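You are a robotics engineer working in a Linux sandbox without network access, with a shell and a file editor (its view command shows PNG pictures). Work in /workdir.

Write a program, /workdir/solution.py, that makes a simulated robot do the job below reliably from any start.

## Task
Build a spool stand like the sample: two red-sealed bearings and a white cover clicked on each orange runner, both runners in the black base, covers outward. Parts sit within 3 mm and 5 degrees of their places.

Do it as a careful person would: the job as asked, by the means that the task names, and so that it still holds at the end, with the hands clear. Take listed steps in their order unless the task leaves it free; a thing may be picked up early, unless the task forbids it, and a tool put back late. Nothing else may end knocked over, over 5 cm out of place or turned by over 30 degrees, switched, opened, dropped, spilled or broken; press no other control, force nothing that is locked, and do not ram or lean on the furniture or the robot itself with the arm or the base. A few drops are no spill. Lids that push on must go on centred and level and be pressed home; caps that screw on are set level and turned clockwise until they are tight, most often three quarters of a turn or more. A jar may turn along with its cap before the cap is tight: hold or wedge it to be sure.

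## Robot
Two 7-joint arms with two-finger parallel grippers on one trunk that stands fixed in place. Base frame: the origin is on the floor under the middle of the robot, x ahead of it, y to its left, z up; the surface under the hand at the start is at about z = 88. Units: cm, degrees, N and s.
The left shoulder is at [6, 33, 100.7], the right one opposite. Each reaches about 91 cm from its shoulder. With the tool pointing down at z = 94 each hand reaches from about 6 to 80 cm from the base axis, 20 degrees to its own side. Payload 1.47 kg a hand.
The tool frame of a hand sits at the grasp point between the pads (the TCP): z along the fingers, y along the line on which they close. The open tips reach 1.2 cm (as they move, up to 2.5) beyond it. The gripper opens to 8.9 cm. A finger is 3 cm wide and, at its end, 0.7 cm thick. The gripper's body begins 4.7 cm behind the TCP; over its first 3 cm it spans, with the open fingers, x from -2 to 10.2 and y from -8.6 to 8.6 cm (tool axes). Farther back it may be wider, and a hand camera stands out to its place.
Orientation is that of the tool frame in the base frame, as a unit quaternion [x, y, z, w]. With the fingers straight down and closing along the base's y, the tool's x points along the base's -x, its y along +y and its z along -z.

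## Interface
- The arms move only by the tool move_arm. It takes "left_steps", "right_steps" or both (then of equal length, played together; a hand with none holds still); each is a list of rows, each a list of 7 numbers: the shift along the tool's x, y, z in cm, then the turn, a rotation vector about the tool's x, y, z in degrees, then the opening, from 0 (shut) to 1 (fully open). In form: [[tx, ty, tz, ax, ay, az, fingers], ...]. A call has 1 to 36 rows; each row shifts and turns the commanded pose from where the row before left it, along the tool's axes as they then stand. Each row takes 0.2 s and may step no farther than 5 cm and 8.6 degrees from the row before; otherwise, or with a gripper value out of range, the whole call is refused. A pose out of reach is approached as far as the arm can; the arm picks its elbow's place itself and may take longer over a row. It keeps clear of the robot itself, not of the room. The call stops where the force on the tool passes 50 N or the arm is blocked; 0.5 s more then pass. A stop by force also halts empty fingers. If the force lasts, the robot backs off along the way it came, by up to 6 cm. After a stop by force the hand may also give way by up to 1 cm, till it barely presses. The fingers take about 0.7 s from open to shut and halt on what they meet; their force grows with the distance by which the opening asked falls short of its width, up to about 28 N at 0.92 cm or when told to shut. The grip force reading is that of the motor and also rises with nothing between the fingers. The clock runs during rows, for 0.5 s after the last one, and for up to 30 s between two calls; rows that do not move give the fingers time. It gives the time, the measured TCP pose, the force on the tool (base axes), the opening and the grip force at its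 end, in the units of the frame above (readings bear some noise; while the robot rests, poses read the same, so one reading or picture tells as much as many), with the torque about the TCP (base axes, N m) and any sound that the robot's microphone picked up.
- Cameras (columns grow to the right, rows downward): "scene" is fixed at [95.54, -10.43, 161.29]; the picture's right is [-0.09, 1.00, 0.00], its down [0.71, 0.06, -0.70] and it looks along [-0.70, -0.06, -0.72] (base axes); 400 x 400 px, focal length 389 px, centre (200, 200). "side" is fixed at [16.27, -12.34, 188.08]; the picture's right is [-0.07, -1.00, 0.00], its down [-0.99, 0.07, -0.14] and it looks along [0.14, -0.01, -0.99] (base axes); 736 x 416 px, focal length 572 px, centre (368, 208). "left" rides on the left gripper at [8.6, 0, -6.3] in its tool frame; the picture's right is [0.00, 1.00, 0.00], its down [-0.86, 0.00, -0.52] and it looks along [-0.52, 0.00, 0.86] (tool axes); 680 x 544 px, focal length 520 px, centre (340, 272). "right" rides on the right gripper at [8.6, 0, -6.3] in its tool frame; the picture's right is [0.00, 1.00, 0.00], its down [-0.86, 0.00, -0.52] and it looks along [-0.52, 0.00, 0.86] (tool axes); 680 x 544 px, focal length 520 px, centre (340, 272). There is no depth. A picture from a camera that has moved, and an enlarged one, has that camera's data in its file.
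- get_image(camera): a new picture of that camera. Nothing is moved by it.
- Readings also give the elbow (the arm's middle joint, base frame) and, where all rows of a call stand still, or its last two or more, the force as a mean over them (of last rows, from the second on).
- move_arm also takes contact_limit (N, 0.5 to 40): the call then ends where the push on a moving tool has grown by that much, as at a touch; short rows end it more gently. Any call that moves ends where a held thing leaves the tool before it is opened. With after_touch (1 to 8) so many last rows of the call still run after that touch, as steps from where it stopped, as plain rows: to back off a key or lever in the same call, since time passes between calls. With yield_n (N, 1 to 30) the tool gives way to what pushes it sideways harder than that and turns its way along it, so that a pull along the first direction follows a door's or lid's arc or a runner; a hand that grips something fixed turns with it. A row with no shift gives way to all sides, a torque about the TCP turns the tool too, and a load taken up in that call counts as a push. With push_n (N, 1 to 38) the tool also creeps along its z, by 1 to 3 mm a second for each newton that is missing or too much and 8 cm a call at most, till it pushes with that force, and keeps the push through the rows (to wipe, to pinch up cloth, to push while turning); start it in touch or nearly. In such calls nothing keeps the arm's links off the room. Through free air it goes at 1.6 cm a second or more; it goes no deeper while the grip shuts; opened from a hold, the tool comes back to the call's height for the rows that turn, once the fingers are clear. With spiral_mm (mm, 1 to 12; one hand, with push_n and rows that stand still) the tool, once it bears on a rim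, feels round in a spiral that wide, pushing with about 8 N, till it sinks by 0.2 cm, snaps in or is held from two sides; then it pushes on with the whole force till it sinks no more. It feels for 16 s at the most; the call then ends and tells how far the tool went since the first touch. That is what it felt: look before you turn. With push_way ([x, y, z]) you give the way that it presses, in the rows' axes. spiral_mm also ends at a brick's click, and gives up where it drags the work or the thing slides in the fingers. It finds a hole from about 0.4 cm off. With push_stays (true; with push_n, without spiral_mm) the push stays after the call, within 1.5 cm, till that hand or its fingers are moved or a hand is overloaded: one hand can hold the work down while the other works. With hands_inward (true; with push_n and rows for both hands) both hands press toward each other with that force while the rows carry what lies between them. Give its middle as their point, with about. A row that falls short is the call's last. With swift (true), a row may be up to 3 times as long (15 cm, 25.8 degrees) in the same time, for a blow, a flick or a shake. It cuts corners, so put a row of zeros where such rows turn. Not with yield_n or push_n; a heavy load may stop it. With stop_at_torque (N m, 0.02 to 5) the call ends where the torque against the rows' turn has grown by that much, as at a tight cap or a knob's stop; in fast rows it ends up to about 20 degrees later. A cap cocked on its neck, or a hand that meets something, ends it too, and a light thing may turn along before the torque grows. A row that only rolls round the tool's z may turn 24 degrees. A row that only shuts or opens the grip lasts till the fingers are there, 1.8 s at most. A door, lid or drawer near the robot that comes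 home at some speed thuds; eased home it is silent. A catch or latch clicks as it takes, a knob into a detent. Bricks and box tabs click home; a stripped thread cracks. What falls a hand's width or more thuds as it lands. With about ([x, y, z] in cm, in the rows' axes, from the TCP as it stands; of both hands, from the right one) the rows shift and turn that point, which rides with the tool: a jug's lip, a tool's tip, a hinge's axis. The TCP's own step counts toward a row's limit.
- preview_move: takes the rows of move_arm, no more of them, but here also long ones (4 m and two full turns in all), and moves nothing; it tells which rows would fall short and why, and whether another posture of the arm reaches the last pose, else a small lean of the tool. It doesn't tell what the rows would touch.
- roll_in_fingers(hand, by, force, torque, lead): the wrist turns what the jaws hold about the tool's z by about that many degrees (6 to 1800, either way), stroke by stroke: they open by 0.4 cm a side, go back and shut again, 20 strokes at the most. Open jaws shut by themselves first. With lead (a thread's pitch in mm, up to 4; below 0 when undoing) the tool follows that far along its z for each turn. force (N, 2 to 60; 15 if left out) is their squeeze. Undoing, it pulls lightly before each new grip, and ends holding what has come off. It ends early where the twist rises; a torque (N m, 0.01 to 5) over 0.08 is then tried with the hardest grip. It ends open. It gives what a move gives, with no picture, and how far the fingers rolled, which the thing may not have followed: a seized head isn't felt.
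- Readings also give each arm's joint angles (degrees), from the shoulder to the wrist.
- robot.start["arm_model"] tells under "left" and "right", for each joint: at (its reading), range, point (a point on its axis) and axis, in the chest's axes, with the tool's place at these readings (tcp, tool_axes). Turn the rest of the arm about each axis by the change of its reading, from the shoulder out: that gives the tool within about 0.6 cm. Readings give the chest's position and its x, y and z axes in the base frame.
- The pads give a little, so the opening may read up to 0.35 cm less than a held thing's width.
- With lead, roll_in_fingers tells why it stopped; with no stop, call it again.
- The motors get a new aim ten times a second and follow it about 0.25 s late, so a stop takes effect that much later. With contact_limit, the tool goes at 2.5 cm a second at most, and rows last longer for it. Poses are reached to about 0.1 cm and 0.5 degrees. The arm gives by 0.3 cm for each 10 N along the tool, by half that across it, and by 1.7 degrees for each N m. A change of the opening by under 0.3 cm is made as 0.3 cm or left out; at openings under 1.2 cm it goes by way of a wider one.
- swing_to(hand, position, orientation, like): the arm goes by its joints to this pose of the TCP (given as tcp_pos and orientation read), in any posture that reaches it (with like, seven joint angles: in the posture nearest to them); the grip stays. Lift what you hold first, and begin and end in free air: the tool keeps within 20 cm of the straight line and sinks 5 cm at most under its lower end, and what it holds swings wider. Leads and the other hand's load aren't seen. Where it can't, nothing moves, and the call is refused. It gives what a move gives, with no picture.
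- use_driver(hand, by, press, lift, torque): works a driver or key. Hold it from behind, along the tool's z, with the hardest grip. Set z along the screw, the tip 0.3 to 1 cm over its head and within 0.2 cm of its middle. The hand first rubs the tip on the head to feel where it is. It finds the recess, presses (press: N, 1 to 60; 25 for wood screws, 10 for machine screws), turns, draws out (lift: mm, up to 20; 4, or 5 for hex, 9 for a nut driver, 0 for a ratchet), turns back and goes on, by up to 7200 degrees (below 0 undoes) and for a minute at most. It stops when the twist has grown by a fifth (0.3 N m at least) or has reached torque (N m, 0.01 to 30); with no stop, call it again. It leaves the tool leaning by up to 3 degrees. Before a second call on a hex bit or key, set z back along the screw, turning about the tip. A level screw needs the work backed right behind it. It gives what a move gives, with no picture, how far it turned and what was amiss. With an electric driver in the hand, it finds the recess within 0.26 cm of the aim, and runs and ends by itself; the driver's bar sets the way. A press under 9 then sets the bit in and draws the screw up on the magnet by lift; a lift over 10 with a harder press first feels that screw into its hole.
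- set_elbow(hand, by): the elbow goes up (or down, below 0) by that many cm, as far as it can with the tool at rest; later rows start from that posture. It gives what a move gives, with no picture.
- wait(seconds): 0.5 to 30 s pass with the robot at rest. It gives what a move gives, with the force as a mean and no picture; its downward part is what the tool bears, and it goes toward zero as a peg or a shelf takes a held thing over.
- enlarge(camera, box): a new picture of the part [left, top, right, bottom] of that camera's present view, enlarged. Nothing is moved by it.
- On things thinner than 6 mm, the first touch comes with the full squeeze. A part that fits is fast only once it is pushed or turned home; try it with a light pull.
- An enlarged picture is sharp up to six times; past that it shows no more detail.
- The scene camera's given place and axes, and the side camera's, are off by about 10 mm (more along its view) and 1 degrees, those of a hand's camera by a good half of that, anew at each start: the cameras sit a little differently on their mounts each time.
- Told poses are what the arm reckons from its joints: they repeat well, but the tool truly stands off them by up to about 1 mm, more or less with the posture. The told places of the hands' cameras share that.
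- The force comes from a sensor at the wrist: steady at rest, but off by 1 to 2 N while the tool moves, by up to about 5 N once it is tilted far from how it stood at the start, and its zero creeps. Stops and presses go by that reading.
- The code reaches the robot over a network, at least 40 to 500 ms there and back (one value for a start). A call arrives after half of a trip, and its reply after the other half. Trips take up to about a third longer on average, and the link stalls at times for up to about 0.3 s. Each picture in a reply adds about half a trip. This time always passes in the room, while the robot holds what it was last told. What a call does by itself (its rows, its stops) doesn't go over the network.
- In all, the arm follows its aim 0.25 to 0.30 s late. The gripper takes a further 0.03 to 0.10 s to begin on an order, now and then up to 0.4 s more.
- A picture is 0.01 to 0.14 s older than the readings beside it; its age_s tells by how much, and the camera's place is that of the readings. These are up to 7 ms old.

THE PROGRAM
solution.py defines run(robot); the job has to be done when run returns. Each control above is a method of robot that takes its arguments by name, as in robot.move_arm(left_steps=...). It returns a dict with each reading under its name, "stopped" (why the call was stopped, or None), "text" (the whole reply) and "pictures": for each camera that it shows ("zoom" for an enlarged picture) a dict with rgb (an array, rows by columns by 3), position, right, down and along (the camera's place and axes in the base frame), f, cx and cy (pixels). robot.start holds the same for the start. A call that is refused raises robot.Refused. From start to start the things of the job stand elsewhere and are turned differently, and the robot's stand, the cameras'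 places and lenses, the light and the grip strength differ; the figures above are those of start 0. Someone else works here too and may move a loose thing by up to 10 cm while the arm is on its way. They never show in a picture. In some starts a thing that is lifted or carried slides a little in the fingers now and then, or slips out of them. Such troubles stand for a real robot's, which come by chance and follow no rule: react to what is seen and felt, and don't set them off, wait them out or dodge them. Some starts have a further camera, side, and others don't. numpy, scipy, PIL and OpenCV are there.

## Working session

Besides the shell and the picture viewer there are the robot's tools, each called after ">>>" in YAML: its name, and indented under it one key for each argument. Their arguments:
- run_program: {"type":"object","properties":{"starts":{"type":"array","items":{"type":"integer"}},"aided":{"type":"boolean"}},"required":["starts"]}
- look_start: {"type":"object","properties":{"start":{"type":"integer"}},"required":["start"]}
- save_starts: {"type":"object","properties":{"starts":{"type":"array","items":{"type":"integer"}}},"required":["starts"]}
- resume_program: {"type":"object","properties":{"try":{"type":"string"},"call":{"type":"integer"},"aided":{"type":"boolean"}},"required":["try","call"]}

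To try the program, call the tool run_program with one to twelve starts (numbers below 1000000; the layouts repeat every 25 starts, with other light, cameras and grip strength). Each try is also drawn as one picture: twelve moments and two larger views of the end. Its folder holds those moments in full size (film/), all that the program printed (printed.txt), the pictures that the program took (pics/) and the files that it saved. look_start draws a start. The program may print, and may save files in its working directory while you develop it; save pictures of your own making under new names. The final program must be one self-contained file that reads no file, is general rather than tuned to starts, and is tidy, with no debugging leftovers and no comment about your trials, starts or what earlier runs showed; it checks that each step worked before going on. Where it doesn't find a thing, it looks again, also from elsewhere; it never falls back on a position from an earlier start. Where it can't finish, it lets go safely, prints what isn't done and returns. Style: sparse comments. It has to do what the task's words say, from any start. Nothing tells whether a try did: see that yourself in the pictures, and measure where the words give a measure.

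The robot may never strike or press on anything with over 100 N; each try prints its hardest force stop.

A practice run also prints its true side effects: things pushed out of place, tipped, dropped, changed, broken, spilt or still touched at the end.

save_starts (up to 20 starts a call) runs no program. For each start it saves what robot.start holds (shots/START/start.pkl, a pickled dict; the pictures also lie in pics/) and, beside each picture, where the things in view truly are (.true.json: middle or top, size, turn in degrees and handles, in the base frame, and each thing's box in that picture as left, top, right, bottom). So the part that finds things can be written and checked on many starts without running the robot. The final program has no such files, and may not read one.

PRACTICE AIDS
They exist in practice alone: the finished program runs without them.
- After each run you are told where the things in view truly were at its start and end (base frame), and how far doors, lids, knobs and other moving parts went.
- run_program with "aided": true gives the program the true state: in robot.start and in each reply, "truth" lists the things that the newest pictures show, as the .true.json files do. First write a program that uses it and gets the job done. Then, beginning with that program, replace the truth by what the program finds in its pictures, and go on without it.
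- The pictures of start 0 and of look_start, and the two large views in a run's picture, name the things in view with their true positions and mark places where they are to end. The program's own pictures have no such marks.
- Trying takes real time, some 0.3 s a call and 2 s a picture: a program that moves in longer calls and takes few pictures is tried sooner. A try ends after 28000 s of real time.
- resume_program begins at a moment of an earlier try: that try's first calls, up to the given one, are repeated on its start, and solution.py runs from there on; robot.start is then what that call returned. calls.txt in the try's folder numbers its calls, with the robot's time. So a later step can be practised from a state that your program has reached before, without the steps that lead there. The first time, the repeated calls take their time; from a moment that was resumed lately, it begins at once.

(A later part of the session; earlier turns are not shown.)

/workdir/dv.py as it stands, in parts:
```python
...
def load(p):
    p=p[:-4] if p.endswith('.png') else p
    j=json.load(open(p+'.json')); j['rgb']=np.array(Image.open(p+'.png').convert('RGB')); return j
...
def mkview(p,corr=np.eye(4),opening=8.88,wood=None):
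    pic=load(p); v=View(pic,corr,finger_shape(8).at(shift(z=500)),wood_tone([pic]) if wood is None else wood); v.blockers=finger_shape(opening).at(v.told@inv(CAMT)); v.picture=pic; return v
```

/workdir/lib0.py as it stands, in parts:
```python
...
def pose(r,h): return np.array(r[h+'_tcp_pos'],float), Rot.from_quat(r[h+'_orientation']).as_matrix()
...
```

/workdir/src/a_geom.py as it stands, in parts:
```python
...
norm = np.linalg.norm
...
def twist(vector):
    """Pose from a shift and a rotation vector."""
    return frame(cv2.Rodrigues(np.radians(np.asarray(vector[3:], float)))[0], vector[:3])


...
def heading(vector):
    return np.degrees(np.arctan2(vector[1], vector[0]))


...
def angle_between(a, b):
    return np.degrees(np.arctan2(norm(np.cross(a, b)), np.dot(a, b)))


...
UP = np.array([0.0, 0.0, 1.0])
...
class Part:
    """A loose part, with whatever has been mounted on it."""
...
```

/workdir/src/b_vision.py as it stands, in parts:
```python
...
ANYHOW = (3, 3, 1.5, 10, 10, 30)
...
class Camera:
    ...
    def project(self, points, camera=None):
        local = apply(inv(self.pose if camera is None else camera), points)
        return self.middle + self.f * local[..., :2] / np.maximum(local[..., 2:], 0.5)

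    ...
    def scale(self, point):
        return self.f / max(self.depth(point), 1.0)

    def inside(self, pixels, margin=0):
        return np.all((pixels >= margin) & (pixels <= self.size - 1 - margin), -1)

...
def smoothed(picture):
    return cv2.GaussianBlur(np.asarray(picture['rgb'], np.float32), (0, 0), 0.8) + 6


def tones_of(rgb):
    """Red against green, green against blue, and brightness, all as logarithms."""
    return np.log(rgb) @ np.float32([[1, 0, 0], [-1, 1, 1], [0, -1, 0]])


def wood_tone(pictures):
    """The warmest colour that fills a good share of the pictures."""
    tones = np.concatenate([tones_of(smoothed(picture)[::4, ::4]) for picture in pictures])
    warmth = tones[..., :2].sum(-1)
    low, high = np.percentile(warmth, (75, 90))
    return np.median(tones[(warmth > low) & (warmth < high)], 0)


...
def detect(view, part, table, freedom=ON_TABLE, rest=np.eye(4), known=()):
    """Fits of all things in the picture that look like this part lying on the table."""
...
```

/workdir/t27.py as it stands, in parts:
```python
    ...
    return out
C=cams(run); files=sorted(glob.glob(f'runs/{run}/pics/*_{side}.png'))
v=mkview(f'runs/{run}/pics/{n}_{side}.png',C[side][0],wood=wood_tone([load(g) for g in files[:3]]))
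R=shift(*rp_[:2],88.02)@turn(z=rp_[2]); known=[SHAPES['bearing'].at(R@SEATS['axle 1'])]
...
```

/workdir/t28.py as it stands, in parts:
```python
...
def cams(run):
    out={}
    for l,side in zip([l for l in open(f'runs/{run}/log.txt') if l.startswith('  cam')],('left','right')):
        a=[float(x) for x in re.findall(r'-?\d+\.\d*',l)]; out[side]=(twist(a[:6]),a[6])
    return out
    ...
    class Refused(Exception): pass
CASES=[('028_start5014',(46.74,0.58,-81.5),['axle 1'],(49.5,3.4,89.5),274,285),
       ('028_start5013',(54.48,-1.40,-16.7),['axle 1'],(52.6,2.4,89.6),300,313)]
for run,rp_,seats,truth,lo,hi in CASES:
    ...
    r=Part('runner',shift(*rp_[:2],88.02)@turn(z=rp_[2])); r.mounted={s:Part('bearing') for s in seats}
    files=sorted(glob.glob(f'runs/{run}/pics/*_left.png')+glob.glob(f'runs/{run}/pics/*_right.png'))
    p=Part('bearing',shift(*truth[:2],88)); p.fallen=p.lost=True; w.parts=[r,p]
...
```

>>> run_program:
  starts: [5013,5014,5018,5022,5023,5024,5025,5026,5027,5028,5029,5030]
  aided: true

```text
start 5013: the program ran to its end; ended at 958 s after 534 calls; force stops 0; side effects: none; picture: runs/029_start5013/film.png
truly, at the start (base frame, cm): stand base middle [69.2, -8.4, 88.7], turned -59.0 degrees; runner middle [52.8, 10.7, 89.1], turned -50.0 degrees; red-sealed bearing middle [58.3, -7.3, 88.3], turned -62.0 degrees; red-sealed bearing middle [57.3, -0.7, 88.3], turned 63.0 degrees; runner middle [66.6, 7.2, 89.1], turned -48.0 degrees; red-sealed bearing middle [55.4, -14.7, 88.3], turned -50.0 degrees; red-sealed bearing middle [49.3, -9.8, 88.3], turned -150.0 degrees; runner cover middle [55.9, -23.6, 88.5], turned -91.0 degrees; runner cover middle [69.4, -23.0, 88.5], turned 8.0 degrees
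truly, at the end (base frame, cm): stand base middle [69.2, -8.4, 88.7], turned -59.0 degrees; runner middle [53.0, 10.9, 89.1], turned -49.0 degrees; red-sealed bearing middle [57.0, 8.9, 89.2], turned -101.0 degrees; red-sealed bearing middle [51.5, 15.2, 89.2], turned -38.0 degrees; runner middle [54.7, 0.5, 89.1], turned -26.0 degrees; red-sealed bearing middle [55.4, -14.7, 88.3], turned -50.0 degrees; red-sealed bearing middle [52.0, 3.3, 89.9], turned -149.0 degrees; runner cover middle [53.4, 11.3, 90.2], turned -49.0 degrees; runner cover middle [69.4, -23.0, 88.5], turned 8.0 degrees; sample stand middle [62.6, -38.0, 90.8], turned -139.0 degrees
truly, parts that move: spares case lid turns from 0 (shut) to 96 (open) degrees: -0 at the start, -0 to -0 on the way, -0 at the end; printer door turns from 0 (shut) to 100 (open) degrees: 57.1 at the start, 57.1 to 57.1 on the way, 57.1 at the end; spares case latch slides from 0 (shut) to 26 (open) mm: 0 at the start, 0 to 0 on the way, 0 at the end; printer menu dial turns from 0 (shut) to 240 (open) degrees: 0 at the start, 0 to 0 on the way, 0 at the end
Setback: the left hand missed a runner.
Setback: a bearing slipped out of the left hand.
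Setback: a bearing cannot be found.
Setback: a bearing cannot be found.
Setback: a bearing cannot be found.
Setback: a bearing cannot be found.
Setback: a bearing cannot be found.
Setback: a bearing cannot be found.
Setback: a bearing cannot be found.
Setback: a bearing cannot be found.
Setback: a bearing cannot be found.
Setback: a bearing cannot be found.
Setback: a bearing cannot be found.
Setback: a bearing cannot be found.
Setback: a bearing cannot be found.
Setback: a bearing cannot be found.
Not finished, as the work no longer gets on: 2 bearing(s) not mounted, 1 cover(s) not mounted, 2 runner(s) not mounted.
JUDGE [[25.01, 16.26], [25.05, 13.61], [17.22, 25.35, 13.8, 16.28]]
calls 533 cpu 118 overhang -1.7

start 5014: the program ran to its end; ended at 737 s after 389 calls; force stops 0; side effects: none; picture: runs/029_start5014/film.png
truly, at the start (base frame, cm): stand base middle [59.1, -8.2, 88.7], turned -3.0 degrees; runner middle [37.0, -0.7, 89.1], turned -104.0 degrees; red-sealed bearing middle [29.9, 12.1, 88.3], turned -54.0 degrees; red-sealed bearing middle [42.2, -31.0, 88.3], turned -40.0 degrees; runner middle [47.9, 0.7, 89.1], turned -81.0 degrees; red-sealed bearing middle [44.8, -18.9, 88.3], turned 104.0 degrees; red-sealed bearing middle [49.6, -9.5, 88.3], turned 141.0 degrees; runner cover middle [32.9, -28.3, 88.5], turned 99.0 degrees; runner cover middle [57.1, -21.3, 88.5], turned 39.0 degrees; spares case latch middle [60.6, 22.0, 96.5], slid to 0.0 (shut 0.0, open 2.6); spares case lid middle [66.6, 17.7, 97.7], turned to -0.0 degrees (shut 0.0, open 96.0); sample stand middle [50.4, -38.4, 90.8], turned -90.0 degrees; spares case middle [66.4, 17.9, 92.4], turned -125.0 degrees; printer door middle [79.3, 2.9,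 105.3], turned to 57.1 degrees (shut 0.0, open 100.0); printed pulley middle [69.5, -26.2, 88.5], turned -90.0 degrees; printed pulley middle [71.0, -22.0, 88.5], turned -90.0 degrees
truly, at the end (base frame, cm): stand base middle [59.2, -8.0, 88.7], turned -2.0 degrees; runner middle [59.2, -6.0, 90.8], turned 178.0 degrees; red-sealed bearing middle [63.4, -6.0, 92.4], turned 178.0 degrees; red-sealed bearing middle [54.9, -10.1, 92.4], turned 177.0 degrees; runner middle [59.1, -10.1, 90.8], turned -3.0 degrees; red-sealed bearing middle [63.3, -10.4, 92.4], turned 177.0 degrees; red-sealed bearing middle [55.0, -5.7, 92.4], turned 178.0 degrees; runner cover middle [59.3, -4.9, 91.3], turned 178.0 degrees; runner cover middle [59.0, -11.2, 91.3], turned -3.0 degrees; blue plug middle [34.7, 49.9, 88.5], turned -90.0 degrees; sample stand middle [50.4, -38.4, 90.8], turned -90.0 degrees; spares case latch middle [60.6, 22.0, 96.5], slid to 0.0 (shut 0.0, open 2.6); spares case lid middle [66.6, 17.7, 97.7], turned to -0.0 degrees (shut 0.0, open 96.0)
truly, parts that move: spares case latch slides from 0 (shut) to 26 (open) mm: 0 at the start, 0 to 0 on the way, 0 at the end; spares case lid turns from 0 (shut) to 96 (open) degrees: -0 at the start, -0 to -0 on the way, -0 at the end; printer door turns from 0 (shut) to 100 (open) degrees: 57.1 at the start, 57.1 to 57.1 on the way, 57.1 at the end; black screwdriver trigger slides from 0 (shut) to 5 (open) mm: -0 at the start, -0 to -0 on the way, -0 at the end
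Setback: a bearing slipped out of the left hand.
Setback: a bearing slipped out of the left hand.
Setback: a bearing slipped out of the left hand.
JUDGE [[0.09, 0.07], [0.04, 0.14], [0.1, 0.11, 0.12, 0.08]]
calls 388 cpu 134 overhang 0.1

start 5018: the program ran to its end; ended at 841 s after 429 calls; force stops 0; side effects: none; picture: runs/029_start5018/film.png
truly, at the start (base frame, cm): stand base middle [47.6, -10.5, 88.7], turned 89.0 degrees; runner middle [33.7, 5.9, 89.1], turned -95.0 degrees; red-sealed bearing middle [63.5, -6.9, 88.3], turned 51.0 degrees; red-sealed bearing middle [37.1, 17.0, 88.3], turned 127.0 degrees; runner middle [49.6, 7.5, 89.1], turned -91.0 degrees; red-sealed bearing middle [42.8, 2.5, 88.3], turned 47.0 degrees; red-sealed bearing middle [56.4, -6.6, 88.3], turned -179.0 degrees; runner cover middle [37.7, -20.9, 88.5], turned 83.0 degrees; runner cover middle [50.5, -26.5, 88.5], turned -63.0 degrees; spares case latch middle [60.6, 22.0, 96.5], slid to 0.0 (shut 0.0, open 2.6); spares case lid middle [66.6, 17.7, 97.7], turned to -0.0 degrees (shut 0.0, open 96.0); sample stand middle [49.9, -41.6, 90.8], turned -130.0 degrees; spares case middle [66.4, 17.9, 92.4], turned -125.0 degrees; printer door middle [79.3, 2.9, 105.3], turned to 57.1 degrees (shut 0.0, open 100.0)
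truly, at the end (base frame, cm): stand base middle [47.7, -10.5, 88.7], turned 90.0 degrees; runner middle [45.7, -10.5, 90.8], turned -90.0 degrees; red-sealed bearing middle [50.0, -14.7, 92.4], turned -89.0 degrees; red-sealed bearing middle [45.5, -6.3, 92.4], turned 90.0 degrees; runner middle [49.8, -10.5, 90.8], turned 91.0 degrees; red-sealed bearing middle [49.8, -6.3, 92.4], turned -89.0 degrees; red-sealed bearing middle [45.6, -14.7, 92.4], turned -90.0 degrees; runner cover middle [44.6, -10.5, 91.3], turned -90.0 degrees; runner cover middle [50.9, -10.4, 91.3], turned 91.0 degrees; sample stand middle [49.9, -41.6, 90.8], turned -130.0 degrees; spares case latch middle [60.6, 22.0, 96.5], slid to 0.0 (shut 0.0, open 2.6); spares case lid middle [66.6, 17.7, 97.7], turned to -0.0 degrees (shut 0.0, open 96.0)
truly, parts that move: spares case latch slides from 0 (shut) to 26 (open) mm: 0 at the start, 0 to 0 on the way, 0 at the end; spares case lid turns from 0 (shut) to 96 (open) degrees: -0 at the start, -0 to -0 on the way, -0 at the end; printer door turns from 0 (shut) to 100 (open) degrees: 57.1 at the start, 57.1 to 57.1 on the way, 57.1 at the end; black screwdriver trigger slides from 0 (shut) to 5 (open) mm: -0 at the start, -0 to -0 on the way, -0 at the end; lamp key slides from 0 (shut) to 2 (open) mm: -0 at the start, -0 to -0 on the way, -0 at the end
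Setback: a bearing slipped out of the right hand.
Setback: a bearing slipped out of the left hand.
Setback: a bearing slipped out of the left hand.
JUDGE [[0.06, 0.06], [0.04, 0.15], [0.16, 0.07, 0.07, 0.07]]
calls 428 cpu 167 overhang -0.3

start 5022: the program ran to its end; ended at 871 s after 407 calls; force stops 1, the hardest at 50 N; side effects: none; picture: runs/029_start5022/film.png
truly, at the start (base frame, cm): stand base middle [63.4, -5.4, 88.7], turned 93.0 degrees; runner middle [45.2, 1.5, 89.1], turned -56.0 degrees; red-sealed bearing middle [42.5, -17.1, 88.3], turned -26.0 degrees; red-sealed bearing middle [40.8, -29.0, 88.3], turned 121.0 degrees; runner middle [56.9, 14.0, 89.1], turned -106.0 degrees; red-sealed bearing middle [43.7, -8.4, 88.3], turned -9.0 degrees; red-sealed bearing middle [41.7, 11.6, 88.3], turned -118.0 degrees; runner cover middle [65.1, -21.0, 88.5], turned 94.0 degrees; runner cover middle [52.8, -22.3, 88.5], turned -50.0 degrees; spares case latch middle [70.6, 22.0, 96.5], slid to 0.0 (shut 0.0, open 2.6); sample stand middle [51.1, -42.3, 90.8], turned -119.0 degrees; spares case lid middle [76.6, 17.7, 97.7], turned to -0.0 degrees (shut 0.0, open 96.0)
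truly, at the end (base frame, cm): stand base middle [63.5, -5.4, 88.7], turned 93.0 degrees; runner middle [61.4, -5.4, 90.8], turned -87.0 degrees; red-sealed bearing middle [65.9, -9.4, 92.4], turned -87.0 degrees; red-sealed bearing middle [65.4, -1.0, 92.4], turned 93.0 degrees; runner middle [65.5, -5.2, 90.8], turned 93.0 degrees; red-sealed bearing middle [61.1, -1.3, 92.4], turned 92.0 degrees; red-sealed bearing middle [61.5, -9.6, 92.4], turned -87.0 degrees; runner cover middle [66.6, -5.2, 91.3], turned 93.0 degrees; runner cover middle [60.4, -5.5, 91.3], turned -87.0 degrees; sample stand middle [51.1, -42.3, 90.8], turned -119.0 degrees; blue plug middle [44.6, 49.9, 88.5], turned -90.0 degrees
truly, parts that move: spares case latch slides from 0 (shut) to 26 (open) mm: 0 at the start, 0 to 0 on the way, 0 at the end; spares case lid turns from 0 (shut) to 96 (open) degrees: -0 at the start, -0 to -0 on the way, -0 at the end; upper lamp neck turns from -25 (shut) to 25 (open) degrees: 0 at the start, 0 to 0 on the way, 0 at the end; printer door turns from 0 (shut) to 100 (open) degrees: 57.1 at the start, 57.1 to 57.1 on the way, 57.1 at the end; black screwdriver trigger slides from 0 (shut) to 5 (open) mm: -0 at the start, -0 to -0 on the way, -0 at the end
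Setback: a bearing slipped out of the right hand.
Setback: a bearing slipped out of the left hand.
Setback: a bearing slipped out of the left hand.
Setback: a runner slipped out of the left hand.
JUDGE [[0.12, 0.11], [0.06, 0.07], [0.11, 0.1, 0.06, 0.15]]
calls 406 cpu 140 overhang -0.9

start 5023: the program ran to its end; ended at 1014 s after 580 calls; force stops 0; side effects: none; picture: runs/029_start5023/film.png
truly, at the start (base frame, cm): stand base middle [70.7, -29.6, 88.7], turned -175.0 degrees; runner middle [50.5, -3.0, 89.1], turned 88.0 degrees; red-sealed bearing middle [55.2, -13.5, 88.3], turned -4.0 degrees; red-sealed bearing middle [56.5, 16.2, 88.3], turned -140.0 degrees; runner middle [62.9, 3.4, 89.1], turned -78.0 degrees; red-sealed bearing middle [56.9, -7.9, 88.3], turned 54.0 degrees; red-sealed bearing middle [57.5, -24.8, 88.3], turned -23.0 degrees; runner cover middle [66.2, -14.0, 88.5], turned -170.0 degrees; runner cover middle [54.9, -30.8, 88.5], turned -174.0 degrees; sample stand middle [59.9, -45.1, 90.8], turned -144.0 degrees; spares case latch middle [75.6, 17.0, 96.5], slid to 0.0 (shut 0.0, open 2.6)
truly, at the end (base frame, cm): stand base middle [70.7, -29.6, 88.7], turned -175.0 degrees; runner middle [48.4, -3.0, 89.1], turned 92.0 degrees; red-sealed bearing middle [63.4, 140.5, 1.1], turned 18.0 degrees; red-sealed bearing middle [56.5, 16.2, 88.3], turned -140.0 degrees; runner middle [62.9, 3.4, 89.1], turned -78.0 degrees; red-sealed bearing middle [46.8, -7.2, 89.2], turned -48.0 degrees; red-sealed bearing middle [57.5, -24.8, 88.3], turned -23.0 degrees; runner cover middle [66.2, -14.0, 88.5], turned -170.0 degrees; runner cover middle [54.9, -30.8, 88.5], turned -174.0 degrees; blue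 plug middle [49.7, 44.9, 88.5], turned -90.0 degrees; sample stand middle [59.9, -45.1, 90.8], turned -144.0 degrees
truly, parts that move: spares case latch slides from 0 (shut) to 26 (open) mm: 0 at the start, 0 to 0 on the way, 0 at the end; printer door turns from 0 (shut) to 100 (open) degrees: 57.1 at the start, 57.1 to 57.1 on the way, 57.1 at the end; spares case lid turns from 0 (shut) to 96 (open) degrees: -0 at the start, -0 to -0 on the way, -0 at the end
Setback: the right hand missed a bearing.
Setback: a bearing slipped out of the right hand.
Setback: a bearing slipped out of the right hand.
Setback: a bearing slipped out of the right hand.
Setback: a bearing cannot be found.
Setback: a bearing cannot be found.
Setback: a bearing cannot be found.
Setback: a bearing cannot be found.
Setback: a bearing cannot be found.
Setback: a bearing cannot be found.
Setback: a bearing cannot be found.
Setback: a bearing cannot be found.
Setback: a bearing cannot be found.
Setback: a bearing cannot be found.
Setback: a bearing cannot be found.
Setback: a bearing cannot be found.
Not finished, as the work no longer gets on: 3 bearing(s) not mounted, 2 cover(s) not mounted, 2 runner(s) not mounted.
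JUDGE [[33.09, 31.93], [13.51, 16.36], [187.12, 45.3, 28.58, 10.2]]
calls 579 cpu 139 overhang 1.8

start 5024: the program ran to its end; ended at 799 s after 425 calls; force stops 1, the hardest at 50 N; side effects: none; picture: runs/029_start5024/film.png
truly, at the start (base frame, cm): stand base middle [72.3, -9.7, 88.7], turned -7.0 degrees; runner middle [55.5, 14.1, 89.1], turned -82.0 degrees; red-sealed bearing middle [61.0, -3.1, 88.3], turned -98.0 degrees; red-sealed bearing middle [61.5, -12.1, 88.3], turned -38.0 degrees; runner middle [66.6, 9.4, 89.1], turned -110.0 degrees; red-sealed bearing middle [51.4, -18.7, 88.3], turned 55.0 degrees; red-sealed bearing middle [64.9, -18.4, 88.3], turned 166.0 degrees; runner cover middle [56.3, -28.2, 88.5], turned -117.0 degrees; runner cover middle [71.6, -24.9, 88.5], turned 113.0 degrees
truly, at the end (base frame, cm): stand base middle [63.1, -11.9, 88.7], turned -6.0 degrees; runner middle [62.9, -13.9, 90.8], turned -6.0 degrees; red-sealed bearing middle [58.7, -13.5, 92.4], turned -7.0 degrees; red-sealed bearing middle [67.1, -14.4, 92.4], turned -6.0 degrees; runner middle [63.3, -9.8, 90.8], turned 174.0 degrees; red-sealed bearing middle [59.2, -9.3, 92.4], turned 174.0 degrees; red-sealed bearing middle [67.5, -10.2, 92.4], turned 174.0 degrees; runner cover middle [62.8, -14.9, 91.3], turned -6.0 degrees; runner cover middle [63.4, -8.8, 91.3], turned 174.0 degrees
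truly, parts that move: printer door turns from 0 (shut) to 100 (open) degrees: 57.1 at the start, 57.1 to 57.1 on the way, 57.1 at the end; spares case latch slides from 0 (shut) to 26 (open) mm: 0 at the start, 0 to 0 on the way, 0 at the end; spares case lid turns from 0 (shut) to 96 (open) degrees: -0 at the start, -0 to -0 on the way, -0 at the end; black screwdriver trigger slides from 0 (shut) to 5 (open) mm: -0 at the start, -0 to -0 on the way, -0 at the end
Setback: a bearing slipped out of the right hand.
Setback: a bearing slipped out of the right hand.
Setback: a bearing slipped out of the right hand.
Setback: a bearing slipped out of the right hand.
JUDGE [[0.05, 0.07], [0.1, 0.05], [0.11, 0.1, 0.09, 0.05]]
calls 424 cpu 132 overhang -0.3

start 5025: the program ran to its end; ended at 1134 s after 529 calls; force stops 0; side effects: none; picture: runs/029_start5025/film.png
truly, at the start (base frame, cm): stand base middle [40.3, -16.2, 88.7], turned 86.0 degrees; runner middle [29.6, -0.4, 89.1], turned -116.0 degrees; red-sealed bearing middle [31.6, -43.3, 88.3], turned 8.0 degrees; red-sealed bearing middle [27.3, 17.1, 88.3], turned 62.0 degrees; runner middle [44.8, 10.0, 89.1], turned -91.0 degrees; red-sealed bearing middle [37.9, -1.5, 88.3], turned -121.0 degrees; red-sealed bearing middle [29.1, -14.8, 88.3], turned 55.0 degrees; runner cover middle [28.6, -24.6, 88.5], turned 41.0 degrees; runner cover middle [54.6, -18.4, 88.5], turned -14.0 degrees; sample stand middle [40.6, -47.0, 90.8], turned -110.0 degrees; ball bearing middle [66.3, -40.4, 88.3], turned -90.0 degrees; printed pulley middle [64.5, -31.2, 88.5], turned -90.0 degrees; spares case latch middle [55.6, 17.0, 96.5], slid to 0.0 (shut 0.0, open 2.6); ball bearing middle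 [67.8, -36.2, 88.3], turned -90.0 degrees; pliers middle [71.9, -49.8, 88.8], turned -10.0 degrees; spares case lid middle [61.6, 12.7, 97.7], turned to -0.0 degrees (shut 0.0, open 96.0)
truly, at the end (base frame, cm): stand base middle [40.4, -16.2, 88.7], turned 86.0 degrees; runner middle [38.4, -16.0, 90.8], turned -94.0 degrees; red-sealed bearing middle [42.9, -12.1, 92.4], turned -94.0 degrees; red-sealed bearing middle [42.3, -20.5, 92.4], turned -94.0 degrees; runner middle [42.5, -16.3, 90.8], turned 86.0 degrees; red-sealed bearing middle [38.6, -11.9, 92.4], turned -94.0 degrees; red-sealed bearing middle [37.9, -20.2, 92.4], turned 87.0 degrees; runner cover middle [43.5, -16.4, 91.3], turned 86.0 degrees; runner cover middle [37.3, -16.0, 91.3], turned -94.0 degrees; blue plug middle [29.7, 44.9, 88.5], turned -90.0 degrees; sample stand middle [40.6, -47.0, 90.8], turned -110.0 degrees; spares case lid middle [61.6, 12.7, 97.7], turned to -0.0 degrees (shut 0.0, open 96.0); printed pulley middle [64.5, -31.2, 88.5], turned -90.0 degrees; spares case middle [61.4, 12.9, 92.4], turned -125.0 degrees; ball bearing middle [66.3, -40.4, 88.3], turned -90.0 degrees; printed pulley middle [66.0, -27.0, 88.5], turned -90.0 degrees
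truly, parts that move: spares case latch slides from 0 (shut) to 26 (open) mm: 0 at the start, 0 to 0 on the way, 0 at the end; spares case lid turns from 0 (shut) to 96 (open) degrees: -0 at the start, -0 to -0 on the way, -0 at the end; printer door turns from 0 (shut) to 100 (open) degrees: 57.1 at the start, 57.1 to 57.1 on the way, 57.1 at the end; upper lamp neck turns from -25 (shut) to 25 (open) degrees: 0 at the start, 0 to 0 on the way, 0 at the end; bit case lid turns from 0 (shut) to 110 (open) degrees: -0 at the start, -0 to -0 on the way, -0 at the end
Setback: the right hand missed a bearing.
Setback: a bearing slipped out of the right hand.
Setback: a bearing slipped out of the right hand.
Setback: a bearing slipped out of the right hand.
Setback: a bearing slipped out of the right hand.
Setback: a cover slipped out of the right hand.
JUDGE [[0.08, 0.08], [0.04, 0.04], [0.09, 0.09, 0.09, 0.1]]
calls 528 cpu 190 overhang 1.6

start 5026: the program ran to its end; ended at 1814 s after 1001 calls; force stops 1, the hardest at 50 N; side effects: none; picture: runs/029_start5026/film.png
truly, at the start (base frame, cm): stand base middle [67.1, -10.5, 88.7], turned -150.0 degrees; runner middle [53.5, 0.9, 89.1], turned 64.0 degrees; red-sealed bearing middle [54.5, -9.3, 88.3], turned -112.0 degrees; red-sealed bearing middle [82.0, -1.3, 88.3], turned -41.0 degrees; runner middle [63.0, 7.6, 89.1], turned -88.0 degrees; red-sealed bearing middle [49.1, -15.2, 88.3], turned 158.0 degrees; red-sealed bearing middle [69.3, 8.0, 88.3], turned 156.0 degrees; runner cover middle [54.1, -27.1, 88.5], turned -105.0 degrees; runner cover middle [67.8, -28.0, 88.5], turned 33.0 degrees; sample stand middle [60.9, -42.9, 90.8], turned -119.0 degrees
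truly, at the end (base frame, cm): stand base middle [67.3, -10.7, 88.7], turned -151.0 degrees; runner middle [66.3, -8.9, 90.8], turned -151.0 degrees; red-sealed bearing middle [69.9, -6.8, 92.4], turned 29.0 degrees; red-sealed bearing middle [72.0, -10.6, 92.4], turned 29.0 degrees; runner middle [68.3, -12.5, 90.8], turned 29.0 degrees; red-sealed bearing middle [62.6, -10.9, 92.4], turned -151.0 degrees; red-sealed bearing middle [64.7, -14.7, 92.4], turned 29.0 degrees; runner cover middle [65.8, -8.0, 91.3], turned -151.0 degrees; runner cover middle [68.8, -13.5, 91.3], turned 29.0 degrees; blue plug middle [54.6, 49.9, 88.5], turned -90.0 degrees; sample stand middle [60.9, -42.9, 90.8], turned -119.0 degrees
truly, parts that move: spares case latch slides from 0 (shut) to 26 (open) mm: 0 at the start, 0 to 0 on the way, 0 at the end; spares case lid turns from 0 (shut) to 96 (open) degrees: -0 at the start, -0 to -0 on the way, -0 at the end; printer door turns from 0 (shut) to 100 (open) degrees: 57.1 at the start, 57.1 to 57.1 on the way, 57.1 at the end
Setback: a bearing slipped out of the right hand.
Setback: a bearing cannot be found.
Setback: a bearing cannot be found.
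Setback: a bearing cannot be found.
Setback: a bearing cannot be found.
Setback: a bearing cannot be found.
Setback: a bearing slipped out of the right hand.
Setback: a cover slipped out of the right hand.
Setback: a cover slipped out of the right hand.
Setback: a bearing slipped out of the left hand.
Setback: a cover slipped out of the right hand.
JUDGE [[0.03, 0.03], [0.04, 0.1], [0.07, 0.09, 0.07, 0.1]]
calls 1000 cpu 242 overhang -0.4

start 5027: the program ran to its end; ended at 720 s after 422 calls; force stops 1, the hardest at 50 N; side effects: none; picture: runs/029_start5027/film.png
truly, at the start (base frame, cm): stand base middle [53.0, -19.1, 88.7], turned -1.0 degrees; runner middle [33.6, 19.6, 89.1], turned -127.0 degrees; red-sealed bearing middle [33.7, -18.5, 88.3], turned 28.0 degrees; red-sealed bearing middle [49.3, 2.9, 88.3], turned 44.0 degrees; runner middle [45.4, 13.3, 89.1], turned -108.0 degrees; red-sealed bearing middle [39.6, -18.3, 88.3], turned 5.0 degrees; red-sealed bearing middle [39.1, 2.9, 88.3], turned 96.0 degrees; runner cover middle [42.4, -3.9, 88.5], turned -7.0 degrees; runner cover middle [57.8, -6.5, 88.5], turned -3.0 degrees; spares case latch middle [60.6, 22.0, 96.5], slid to 0.0 (shut 0.0, open 2.6); sample stand middle [39.6, -39.4, 90.8], turned -146.0 degrees; spares case lid middle [66.6, 17.7, 97.7], turned to -0.0 degrees (shut 0.0, open 96.0); spares case middle [66.4, 17.9, 92.4], turned -125.0 degrees; printer door middle [79.3, 2.9, 105.3], turned to 57.1 degrees (shut 0.0, open 100.0)
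truly, at the end (base frame, cm): stand base middle [53.1, -19.1, 88.7], turned -1.0 degrees; runner middle [53.1, -17.0, 90.8], turned 179.0 degrees; red-sealed bearing middle [57.3, -17.0, 92.4], turned -1.0 degrees; red-sealed bearing middle [48.9, -21.1, 92.4], turned 1.0 degrees; runner middle [53.1, -21.1, 90.8], turned -1.0 degrees; red-sealed bearing middle [48.9, -16.8, 92.4], turned 179.0 degrees; red-sealed bearing middle [57.3, -21.3, 92.4], turned 179.0 degrees; runner cover middle [53.1, -15.9, 91.3], turned 179.0 degrees; runner cover middle [53.0, -22.2, 91.3], turned -1.0 degrees; sample stand middle [39.6, -39.4, 90.8], turned -146.0 degrees; blue plug middle [34.7, 49.9, 88.5], turned -90.0 degrees; spares case latch middle [60.6, 22.0, 96.5], slid to 0.0 (shut 0.0, open 2.6); spares case lid middle [66.6, 17.7, 97.7], turned to -0.0 degrees (shut 0.0, open 96.0)
truly, parts that move: spares case latch slides from 0 (shut) to 26 (open) mm: 0 at the start, 0 to 0 on the way, 0 at the end; spares case lid turns from 0 (shut) to 96 (open) degrees: -0 at the start, -0 to -0 on the way, -0 at the end; printer door turns from 0 (shut) to 100 (open) degrees: 57.1 at the start, 57.1 to 57.1 on the way, 57.1 at the end
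Setback: a bearing slipped out of the left hand.
Setback: a bearing slipped out of the left hand.
Setback: a bearing slipped out of the left hand.
Setback: the left hand missed a bearing.
JUDGE [[0.07, 0.07], [0.12, 0.06], [0.08, 0.1, 0.09, 0.06]]
calls 421 cpu 139 overhang -0.6

start 5028: the program ran to its end; ended at 633 s after 329 calls; force stops 0; side effects: none; picture: runs/029_start5028/film.png
truly, at the start (base frame, cm): stand base middle [70.1, -9.0, 88.7], turned -17.0 degrees; runner middle [55.2, -0.7, 89.1], turned 179.0 degrees; red-sealed bearing middle [49.2, -12.0, 88.3], turned 30.0 degrees; red-sealed bearing middle [76.6, -20.0, 88.3], turned 12.0 degrees; runner middle [65.6, 10.1, 89.1], turned -109.0 degrees; red-sealed bearing middle [53.2, 13.3, 88.3], turned -118.0 degrees; red-sealed bearing middle [56.0, -27.4, 88.3], turned 63.0 degrees; runner cover middle [72.4, -25.5, 88.5], turned -2.0 degrees; runner cover middle [62.7, -22.7, 88.5], turned -90.0 degrees
truly, at the end (base frame, cm): stand base middle [63.3, -12.0, 88.7], turned -16.0 degrees; runner middle [62.7, -14.0, 90.8], turned -16.0 degrees; red-sealed bearing middle [58.7, -12.9, 92.4], turned 164.0 degrees; red-sealed bearing middle [59.8, -8.8, 92.4], turned -16.0 degrees; runner middle [63.8, -10.1, 90.8], turned 164.0 degrees; red-sealed bearing middle [66.7, -15.3, 92.4], turned -16.0 degrees; red-sealed bearing middle [67.9, -11.2, 92.4], turned -16.0 degrees; runner cover middle [64.1, -9.1, 91.3], turned 164.0 degrees; runner cover middle [62.4, -15.0, 91.3], turned -16.0 degrees; blue plug middle [54.6, 49.9, 88.5], turned -90.0 degrees
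truly, parts that move: spares case latch slides from 0 (shut) to 26 (open) mm: 0 at the start, 0 to 0 on the way, 0 at the end; spares case lid turns from 0 (shut) to 96 (open) degrees: -0 at the start, -0 to -0 on the way, -0 at the end; printer door turns from 0 (shut) to 100 (open) degrees: 57.1 at the start, 57.1 to 57.1 on the way, 57.1 at the end
JUDGE [[0.05, 0.1], [0.1, 0.06], [0.07, 0.07, 0.11, 0.12]]
calls 328 cpu 122 overhang -0.1

start 5029: the program ran to its end; ended at 990 s after 560 calls; force stops 0; side effects: none; picture: runs/029_start5029/film.png
truly, at the start (base frame, cm): stand base middle [60.4, -9.8, 88.7], turned -90.0 degrees; runner middle [36.1, 5.4, 89.1], turned -111.0 degrees; red-sealed bearing middle [49.0, -24.6, 88.3], turned 96.0 degrees; red-sealed bearing middle [47.3, -29.0, 88.3], turned 169.0 degrees; runner middle [47.9, 10.6, 89.1], turned -86.0 degrees; red-sealed bearing middle [47.8, -8.9, 88.3], turned 117.0 degrees; red-sealed bearing middle [53.0, 0.1, 88.3], turned -50.0 degrees; runner cover middle [34.5, -21.7, 88.5], turned -84.0 degrees; runner cover middle [36.8, -8.2, 88.5], turned -99.0 degrees; spares case latch middle [60.6, 22.0, 96.5], slid to 0.0 (shut 0.0, open 2.6); spares case lid middle [66.6, 17.7, 97.7], turned to -0.0 degrees (shut 0.0, open 96.0); spares case middle [66.4, 17.9, 92.4], turned -125.0 degrees; sample stand middle [43.4, -41.3, 90.8], turned -103.0 degrees; printer door middle [79.3, 2.9, 105.3], turned to 57.1 degrees (shut 0.0, open 100.0)
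truly, at the end (base frame, cm): stand base middle [60.6, -9.8, 88.7], turned -90.0 degrees; runner middle [58.5, -9.9, 90.8], turned -90.0 degrees; red-sealed bearing middle [62.8, -14.0, 92.4], turned -90.0 degrees; red-sealed bearing middle [62.7, -5.6, 92.4], turned 90.0 degrees; runner middle [62.7, -9.8, 90.8], turned 90.0 degrees; red-sealed bearing middle [58.4, -5.7, 92.4], turned 90.0 degrees; red-sealed bearing middle [58.4, -14.1, 92.4], turned -90.0 degrees; runner cover middle [63.7, -9.8, 91.3], turned 90.0 degrees; runner cover middle [57.5, -9.9, 91.3], turned -90.0 degrees; sample stand middle [43.4, -41.3, 90.8], turned -103.0 degrees; blue plug middle [34.7, 49.9, 88.5], turned -90.0 degrees; spares case latch middle [60.6, 22.0, 96.5], slid to 0.0 (shut 0.0, open 2.6); spares case lid middle [66.6, 17.7, 97.7], turned to -0.0 degrees (shut 0.0, open 96.0)
truly, parts that move: spares case latch slides from 0 (shut) to 26 (open) mm: 0 at the start, 0 to 0 on the way, 0 at the end; spares case lid turns from 0 (shut) to 96 (open) degrees: -0 at the start, -0 to -0 on the way, -0 at the end; printer door turns from 0 (shut) to 100 (open) degrees: 57.1 at the start, 57.1 to 57.1 on the way, 57.1 at the end; black screwdriver trigger slides from 0 (shut) to 5 (open) mm: -0 at the start, -0 to -0 on the way, -0 at the end; bit case lid turns from 0 (shut) to 110 (open) degrees: -0 at the start, -0 to -0 on the way, -0 at the end
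Setback: a bearing slipped out of the right hand.
Setback: a bearing slipped out of the left hand.
Setback: a bearing slipped out of the left hand.
Setback: a bearing cannot be found.
JUDGE [[0.12, 0.06], [0.04, 0.11], [0.07, 0.07, 0.13, 0.11]]
calls 559 cpu 191 overhang 0.5

start 5030: the program ran to its end; ended at 1086 s after 560 calls; force stops 0; side effects: none; picture: runs/029_start5030/film.png
truly, at the start (base frame, cm): stand base middle [80.0, -11.2, 88.7], turned 56.0 degrees; runner middle [56.0, -0.3, 89.1], turned -96.0 degrees; red-sealed bearing middle [54.6, 8.9, 88.3], turned -9.0 degrees; red-sealed bearing middle [70.2, -15.7, 88.3], turned 168.0 degrees; runner middle [62.8, 13.8, 89.1], turned -107.0 degrees; red-sealed bearing middle [65.3, -1.3, 88.3], turned -129.0 degrees; red-sealed bearing middle [56.6, -12.9, 88.3], turned 72.0 degrees; runner cover middle [53.2, -32.3, 88.5], turned -68.0 degrees; runner cover middle [72.4, -24.4, 88.5], turned 157.0 degrees
truly, at the end (base frame, cm): stand base middle [65.3, -18.0, 88.7], turned 55.0 degrees; runner middle [67.0, -19.2, 90.8], turned 55.0 degrees; red-sealed bearing middle [65.9, -13.3, 92.4], turned 55.0 degrees; red-sealed bearing middle [69.5, -15.8, 92.4], turned 55.0 degrees; runner middle [63.6, -16.8, 90.8], turned -124.0 degrees; red-sealed bearing middle [64.8, -22.7, 92.4], turned -125.0 degrees; red-sealed bearing middle [61.2, -20.3, 92.4], turned 56.0 degrees; runner cover middle [62.8, -16.2, 91.3], turned -124.0 degrees; runner cover middle [67.9, -19.8, 91.3], turned 55.0 degrees; blue plug middle [54.7, 49.9, 88.5], turned -90.0 degrees; sample stand middle [66.9, -41.6, 90.8], turned -123.0 degrees
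truly, parts that move: spares case latch slides from 0 (shut) to 26 (open) mm: 0 at the start, 0 to 0 on the way, 0 at the end; spares case lid turns from 0 (shut) to 96 (open) degrees: -0 at the start, -0 to -0 on the way, -0 at the end; printer door turns from 0 (shut) to 100 (open) degrees: 57.1 at the start, 57.1 to 57.1 on the way, 57.1 at the end; bit case lid turns from 0 (shut) to 110 (open) degrees: -0 at the start, -0 to -0 on the way, -0 at the end
Setback: a bearing slipped out of the right hand.
Setback: a bearing slipped out of the left hand.
Setback: the right hand missed a bearing.
Setback: a bearing slipped out of the right hand.
JUDGE [[0.04, 0.04], [0.06, 0.08], [0.08, 0.06, 0.16, 0.12]]
calls 559 cpu 174 overhang 0.5
```

```bash
cd /workdir; cp -r src src_bak029; for s in 5013 5026; do echo == $s; grep -nE "^>|Setback|FORCED" runs/029_start$s/log.txt | grep -B6 -A8 -m1 "cannot be found" | cut -c1-110; done; grep -nE "^>|Setback|FORCED" runs/029_start5026/log.txt | grep -A14 "cannot be found" | tail -15 | cut -c1-110; ls runs/029_start5013/pics | grep png | tail -40 | tr '\n' ' '
```

```text
== 5013
204:> straighten bearing(52.75,2.13,89.71 y31.1 t89.1)
205:> topple bearing(52.75,2.13,89.71 y-148.9 t89.1)
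211:> find runner(54.44,-1.14,88.00 y-24.8 t0.0)
213:> search L runner(54.44,-1.14,88.00 y-24.8 t0.0)
215:> find bearing(52.57,2.43,88.00 y-148.9 t0.0)
219:> search L bearing(52.57,2.43,88.00 y-148.9 t0.0)
230:Setback: a bearing cannot be found.
233:> find bearing(52.57,2.43,88.00 y-148.9 t0.0)
237:> search L bearing(52.57,2.43,88.00 y-148.9 t0.0)
249:Setback: a bearing cannot be found.
252:> find bearing(52.57,2.43,88.00 y-148.9 t0.0)
256:> search L bearing(52.57,2.43,88.00 y-148.9 t0.0)
266:> search L bearing(54.00,4.34,88.70 y-105.4 t78.9)
277:Setback: a bearing cannot be found.
280:> find bearing(54.00,4.34,88.70 y-105.4 t78.9)
== 5026
80:FORCED on runner [3.56 2.47] ['axle 1']
84:Setback: a bearing slipped out of the right hand.
85:> find bearing(54.10,4.77,88.00 y55.7 t0.0)
90:> search L bearing(54.10,4.77,88.00 y55.7 t0.0)
103:> search L bearing(54.12,4.32,89.82 y13.0 t89.7)
116:> search L bearing(54.10,4.24,89.80 y12.5 t89.7)
127:Setback: a bearing cannot be found.
128:> find bearing(54.10,4.24,89.80 y12.5 t89.7)
132:> search L bearing(54.10,4.24,89.80 y12.5 t89.7)
148:> search L bearing(54.08,4.76,90.29 y13.2 t86.3)
162:> search L bearing(53.83,4.43,89.23 y18.0 t24.0)
175:Setback: a bearing cannot be found.
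176:> find bearing(53.83,4.43,89.23 y18.0 t24.0)
180:> search L bearing(53.83,4.43,89.23 y18.0 t24.0)
196:> search L bearing(54.26,3.81,89.24 y24.5 t23.8)
285:Setback: a bearing cannot be found.
288:> find bearing(54.21,3.89,89.22 y14.3 t18.7)
292:> search L bearing(54.21,3.89,89.22 y14.3 t18.7)
305:> search L bearing(53.48,4.16,89.19 y27.1 t40.9)
318:> search L bearing(54.13,4.41,89.91 y12.2 t89.3)
333:> search L bearing(54.13,4.39,89.92 y11.8 t89.0)
344:> straighten bearing(54.11,4.33,89.83 y11.9 t89.5)
345:> topple bearing(54.11,4.33,89.83 y12.3 t89.5)
351:> find runner(54.70,0.48,88.12 y63.6 t0.0)
353:> search L runner(54.70,0.48,88.12 y63.6 t0.0)
355:> find bearing(54.18,3.99,88.00 y12.3 t0.0)
361:> straighten bearing(54.21,3.48,89.41 y13.0 t37.5)
362:> pick R bearing(54.21,3.48,89.41 y-165.7 t37.5) grip(w2.20 lean0 x0.0)
372:> put_aside R
373:> put_down R (58.74,-4.07,88.89 y105.3 t50.0)
495_left.png 497_left.png 499_left.png 501_left.png 503_left.png 505_left.png 507_left.png 509_left.png 511_left.png 514_left.png 516_left.png 520_left.png 522_left.png 524_left.png 526_left.png 528_left.png 530_left.png 532_left.png 534_left.png 536_left.png 538_left.png 541_left.png 547_left.png 549_left.png 551_left.png 553_left.png 555_left.png 557_left.png 559_left.png 561_left.png 564_left.png 566_left.png 569_left.png 571_left.png 573_left.png 575_left.png 577_left.png 579_left.png 581_left.png 585_scene.png 
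```

```bash
cd /workdir; cat > t29.py <<'EOF'
from dv import *
import re
run=sys.argv[1]; truth=np.array(eval(sys.argv[2])); lo,hi=int(sys.argv[3]),int(sys.argv[4])
def cams(run):
    out={}
    for l,side in zip([l for l in open(f'runs/{run}/log.txt') if l.startswith('  cam')],('left','right')):
        a=[float(x) for x in re.findall(r'-?\d+\.\d*',l)]; out[side]=(twist(a[:6]),a[6])
    return out
C=cams(run); files=sorted(glob.glob(f'runs/{run}/pics/*_left.png')+glob.glob(f'runs/{run}/pics/*_right.png'))
tiles=[]
for f in files:
    n=int(f.split('/')[-1][:3]); side=f.split('_')[-1][:-4]
    if not lo<=n<=hi: continue
    v=mkview(f,C[side][0],wood=wood_tone([load(g) for g in files if side in g][:3]))
    u=v.project(truth)
    if not v.inside(u,20): continue
    p=Part('bearing'); p.fallen=True
    fits=[q for q in detect(v,p,C[side][1],ANYHOW) if norm(q.pose[:2,3]-truth[:2])<2]
    d=truth-v.pose[:3,3]; h=int(2.2*v.scale(truth))
    im=cv2.copyMakeBorder(cv2.cvtColor(np.asarray(v.picture['rgb'],np.uint8),cv2.COLOR_RGB2BGR),h,h,h,h,0)[int(u[1]):int(u[1])+2*h,int(u[0]):int(u[0])+2*h]
    m=cv2.copyMakeBorder(np.uint8(255*v.likeness['red']),h,h,h,h,0)[int(u[1]):int(u[1])+2*h,int(u[0]):int(u[0])+2*h]
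    im=np.hstack([cv2.resize(im,(150,150)),cv2.cvtColor(cv2.resize(m,(150,150)),cv2.COLOR_GRAY2BGR)])
    cv2.putText(im,f'{n} d{norm(d):.0f} s{angle_between(d,-UP):.0f} a{heading(d):.0f} '+(f'{fits[0].score:.2f} t{angle_between(fits[0].pose[:3,2],UP):.0f}' if fits else '-'),(2,12),0,0.42,(0,255,255),1); tiles.append(im)
tiles=tiles[:25]; tiles+=[tiles[0]*0]*(-len(tiles)%5)
cv2.imwrite('v/a.png',np.vstack([np.hstack(tiles[i:i+5]) for i in range(0,len(tiles),5)]))
EOF
python3 t29.py 029_start5013 "(52.0,3.3,89.9)" 235 330
```

```text
(no output)
```

View /workdir/v/a.png

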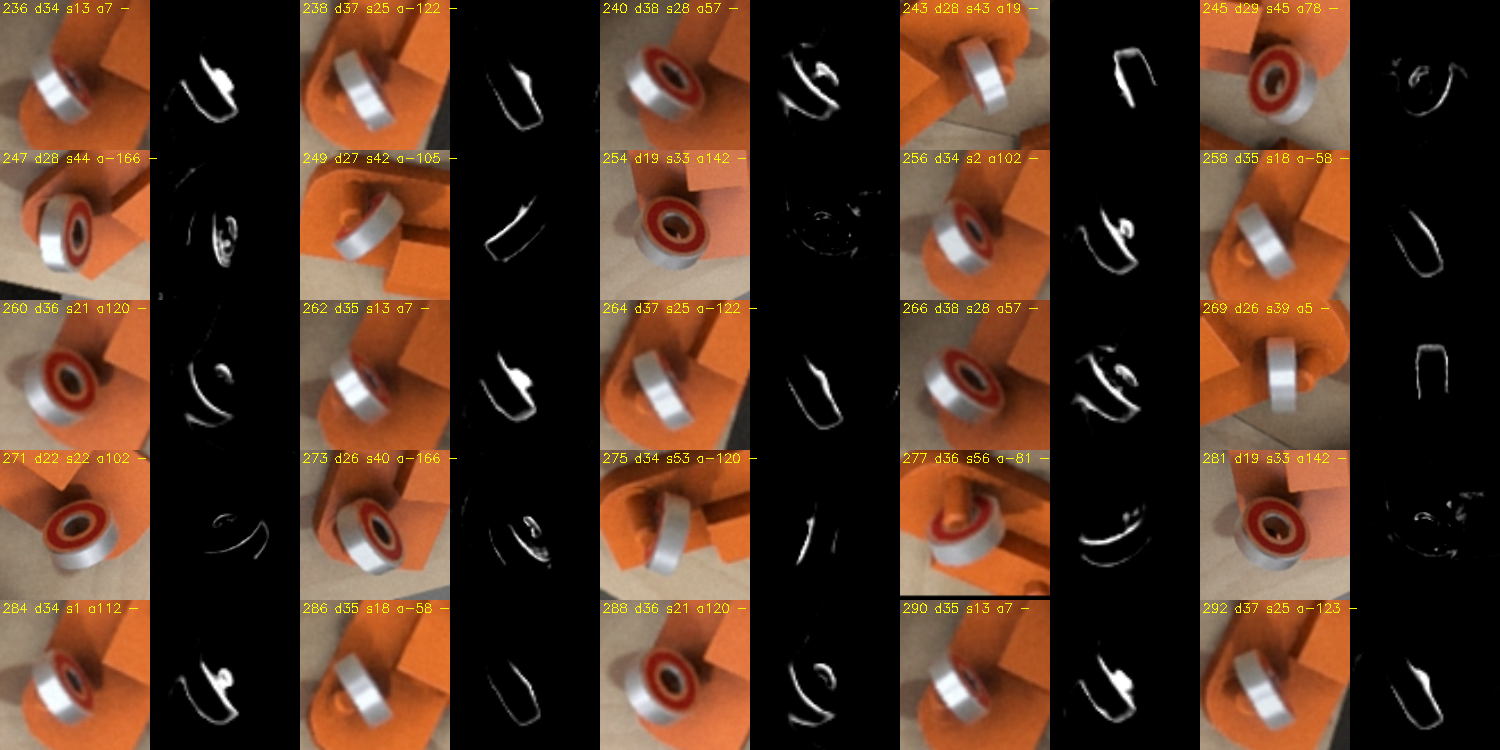

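```bash
cd /workdir; cat > t30.py <<'EOF'
from dv import *
import matplotlib; matplotlib.use('Agg'); import matplotlib.pyplot as plt
items=[('029_start5013',254,'left'),('029_start5013',271,'left'),('029_start5013',260,'left'),('028_start5014',276,'left'),('028_start5013',304,'left'),('029_start5026',None,'left'),('029_start5029',None,'right'),('029_start5022',None,'left')]
fig,ax=plt.subplots(4,4,figsize=(16,13))
for i,(run,n,side) in enumerate(items):
    files=sorted(glob.glob(f'runs/{run}/pics/*_{side}.png'))
    f=f'runs/{run}/pics/{n}_{side}.png' if n else files[16]
    v=mkview(f,wood=wood_tone([load(g) for g in files[:3]]))
    t=tones_of(smoothed(v.picture))-v.wood; m=t[...,0]>0.2
    ax.flat[2*i].imshow(v.picture['rgb']); ax.flat[2*i].axis('off')
    ax.flat[2*i+1].scatter(t[m][::3,0],t[m][::3,1],c=np.asarray(v.picture['rgb'])[m][::3]/255,s=3); ax.flat[2*i+1].set_xlim(0.2,1.8); ax.flat[2*i+1].set_ylim(-0.5,1.3); ax.flat[2*i+1].grid()
plt.tight_layout(); plt.savefig('v/a.png',dpi=85)
EOF
python3 t30.py
```

```text
Traceback (most recent call last):
  File "/workdir/t30.py", line 2, in <module>
    import matplotlib; matplotlib.use('Agg'); import matplotlib.pyplot as plt
    ^^^^^^^^^^^^^^^^^
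ModuleNotFoundError: No module named 'matplotlib'
```

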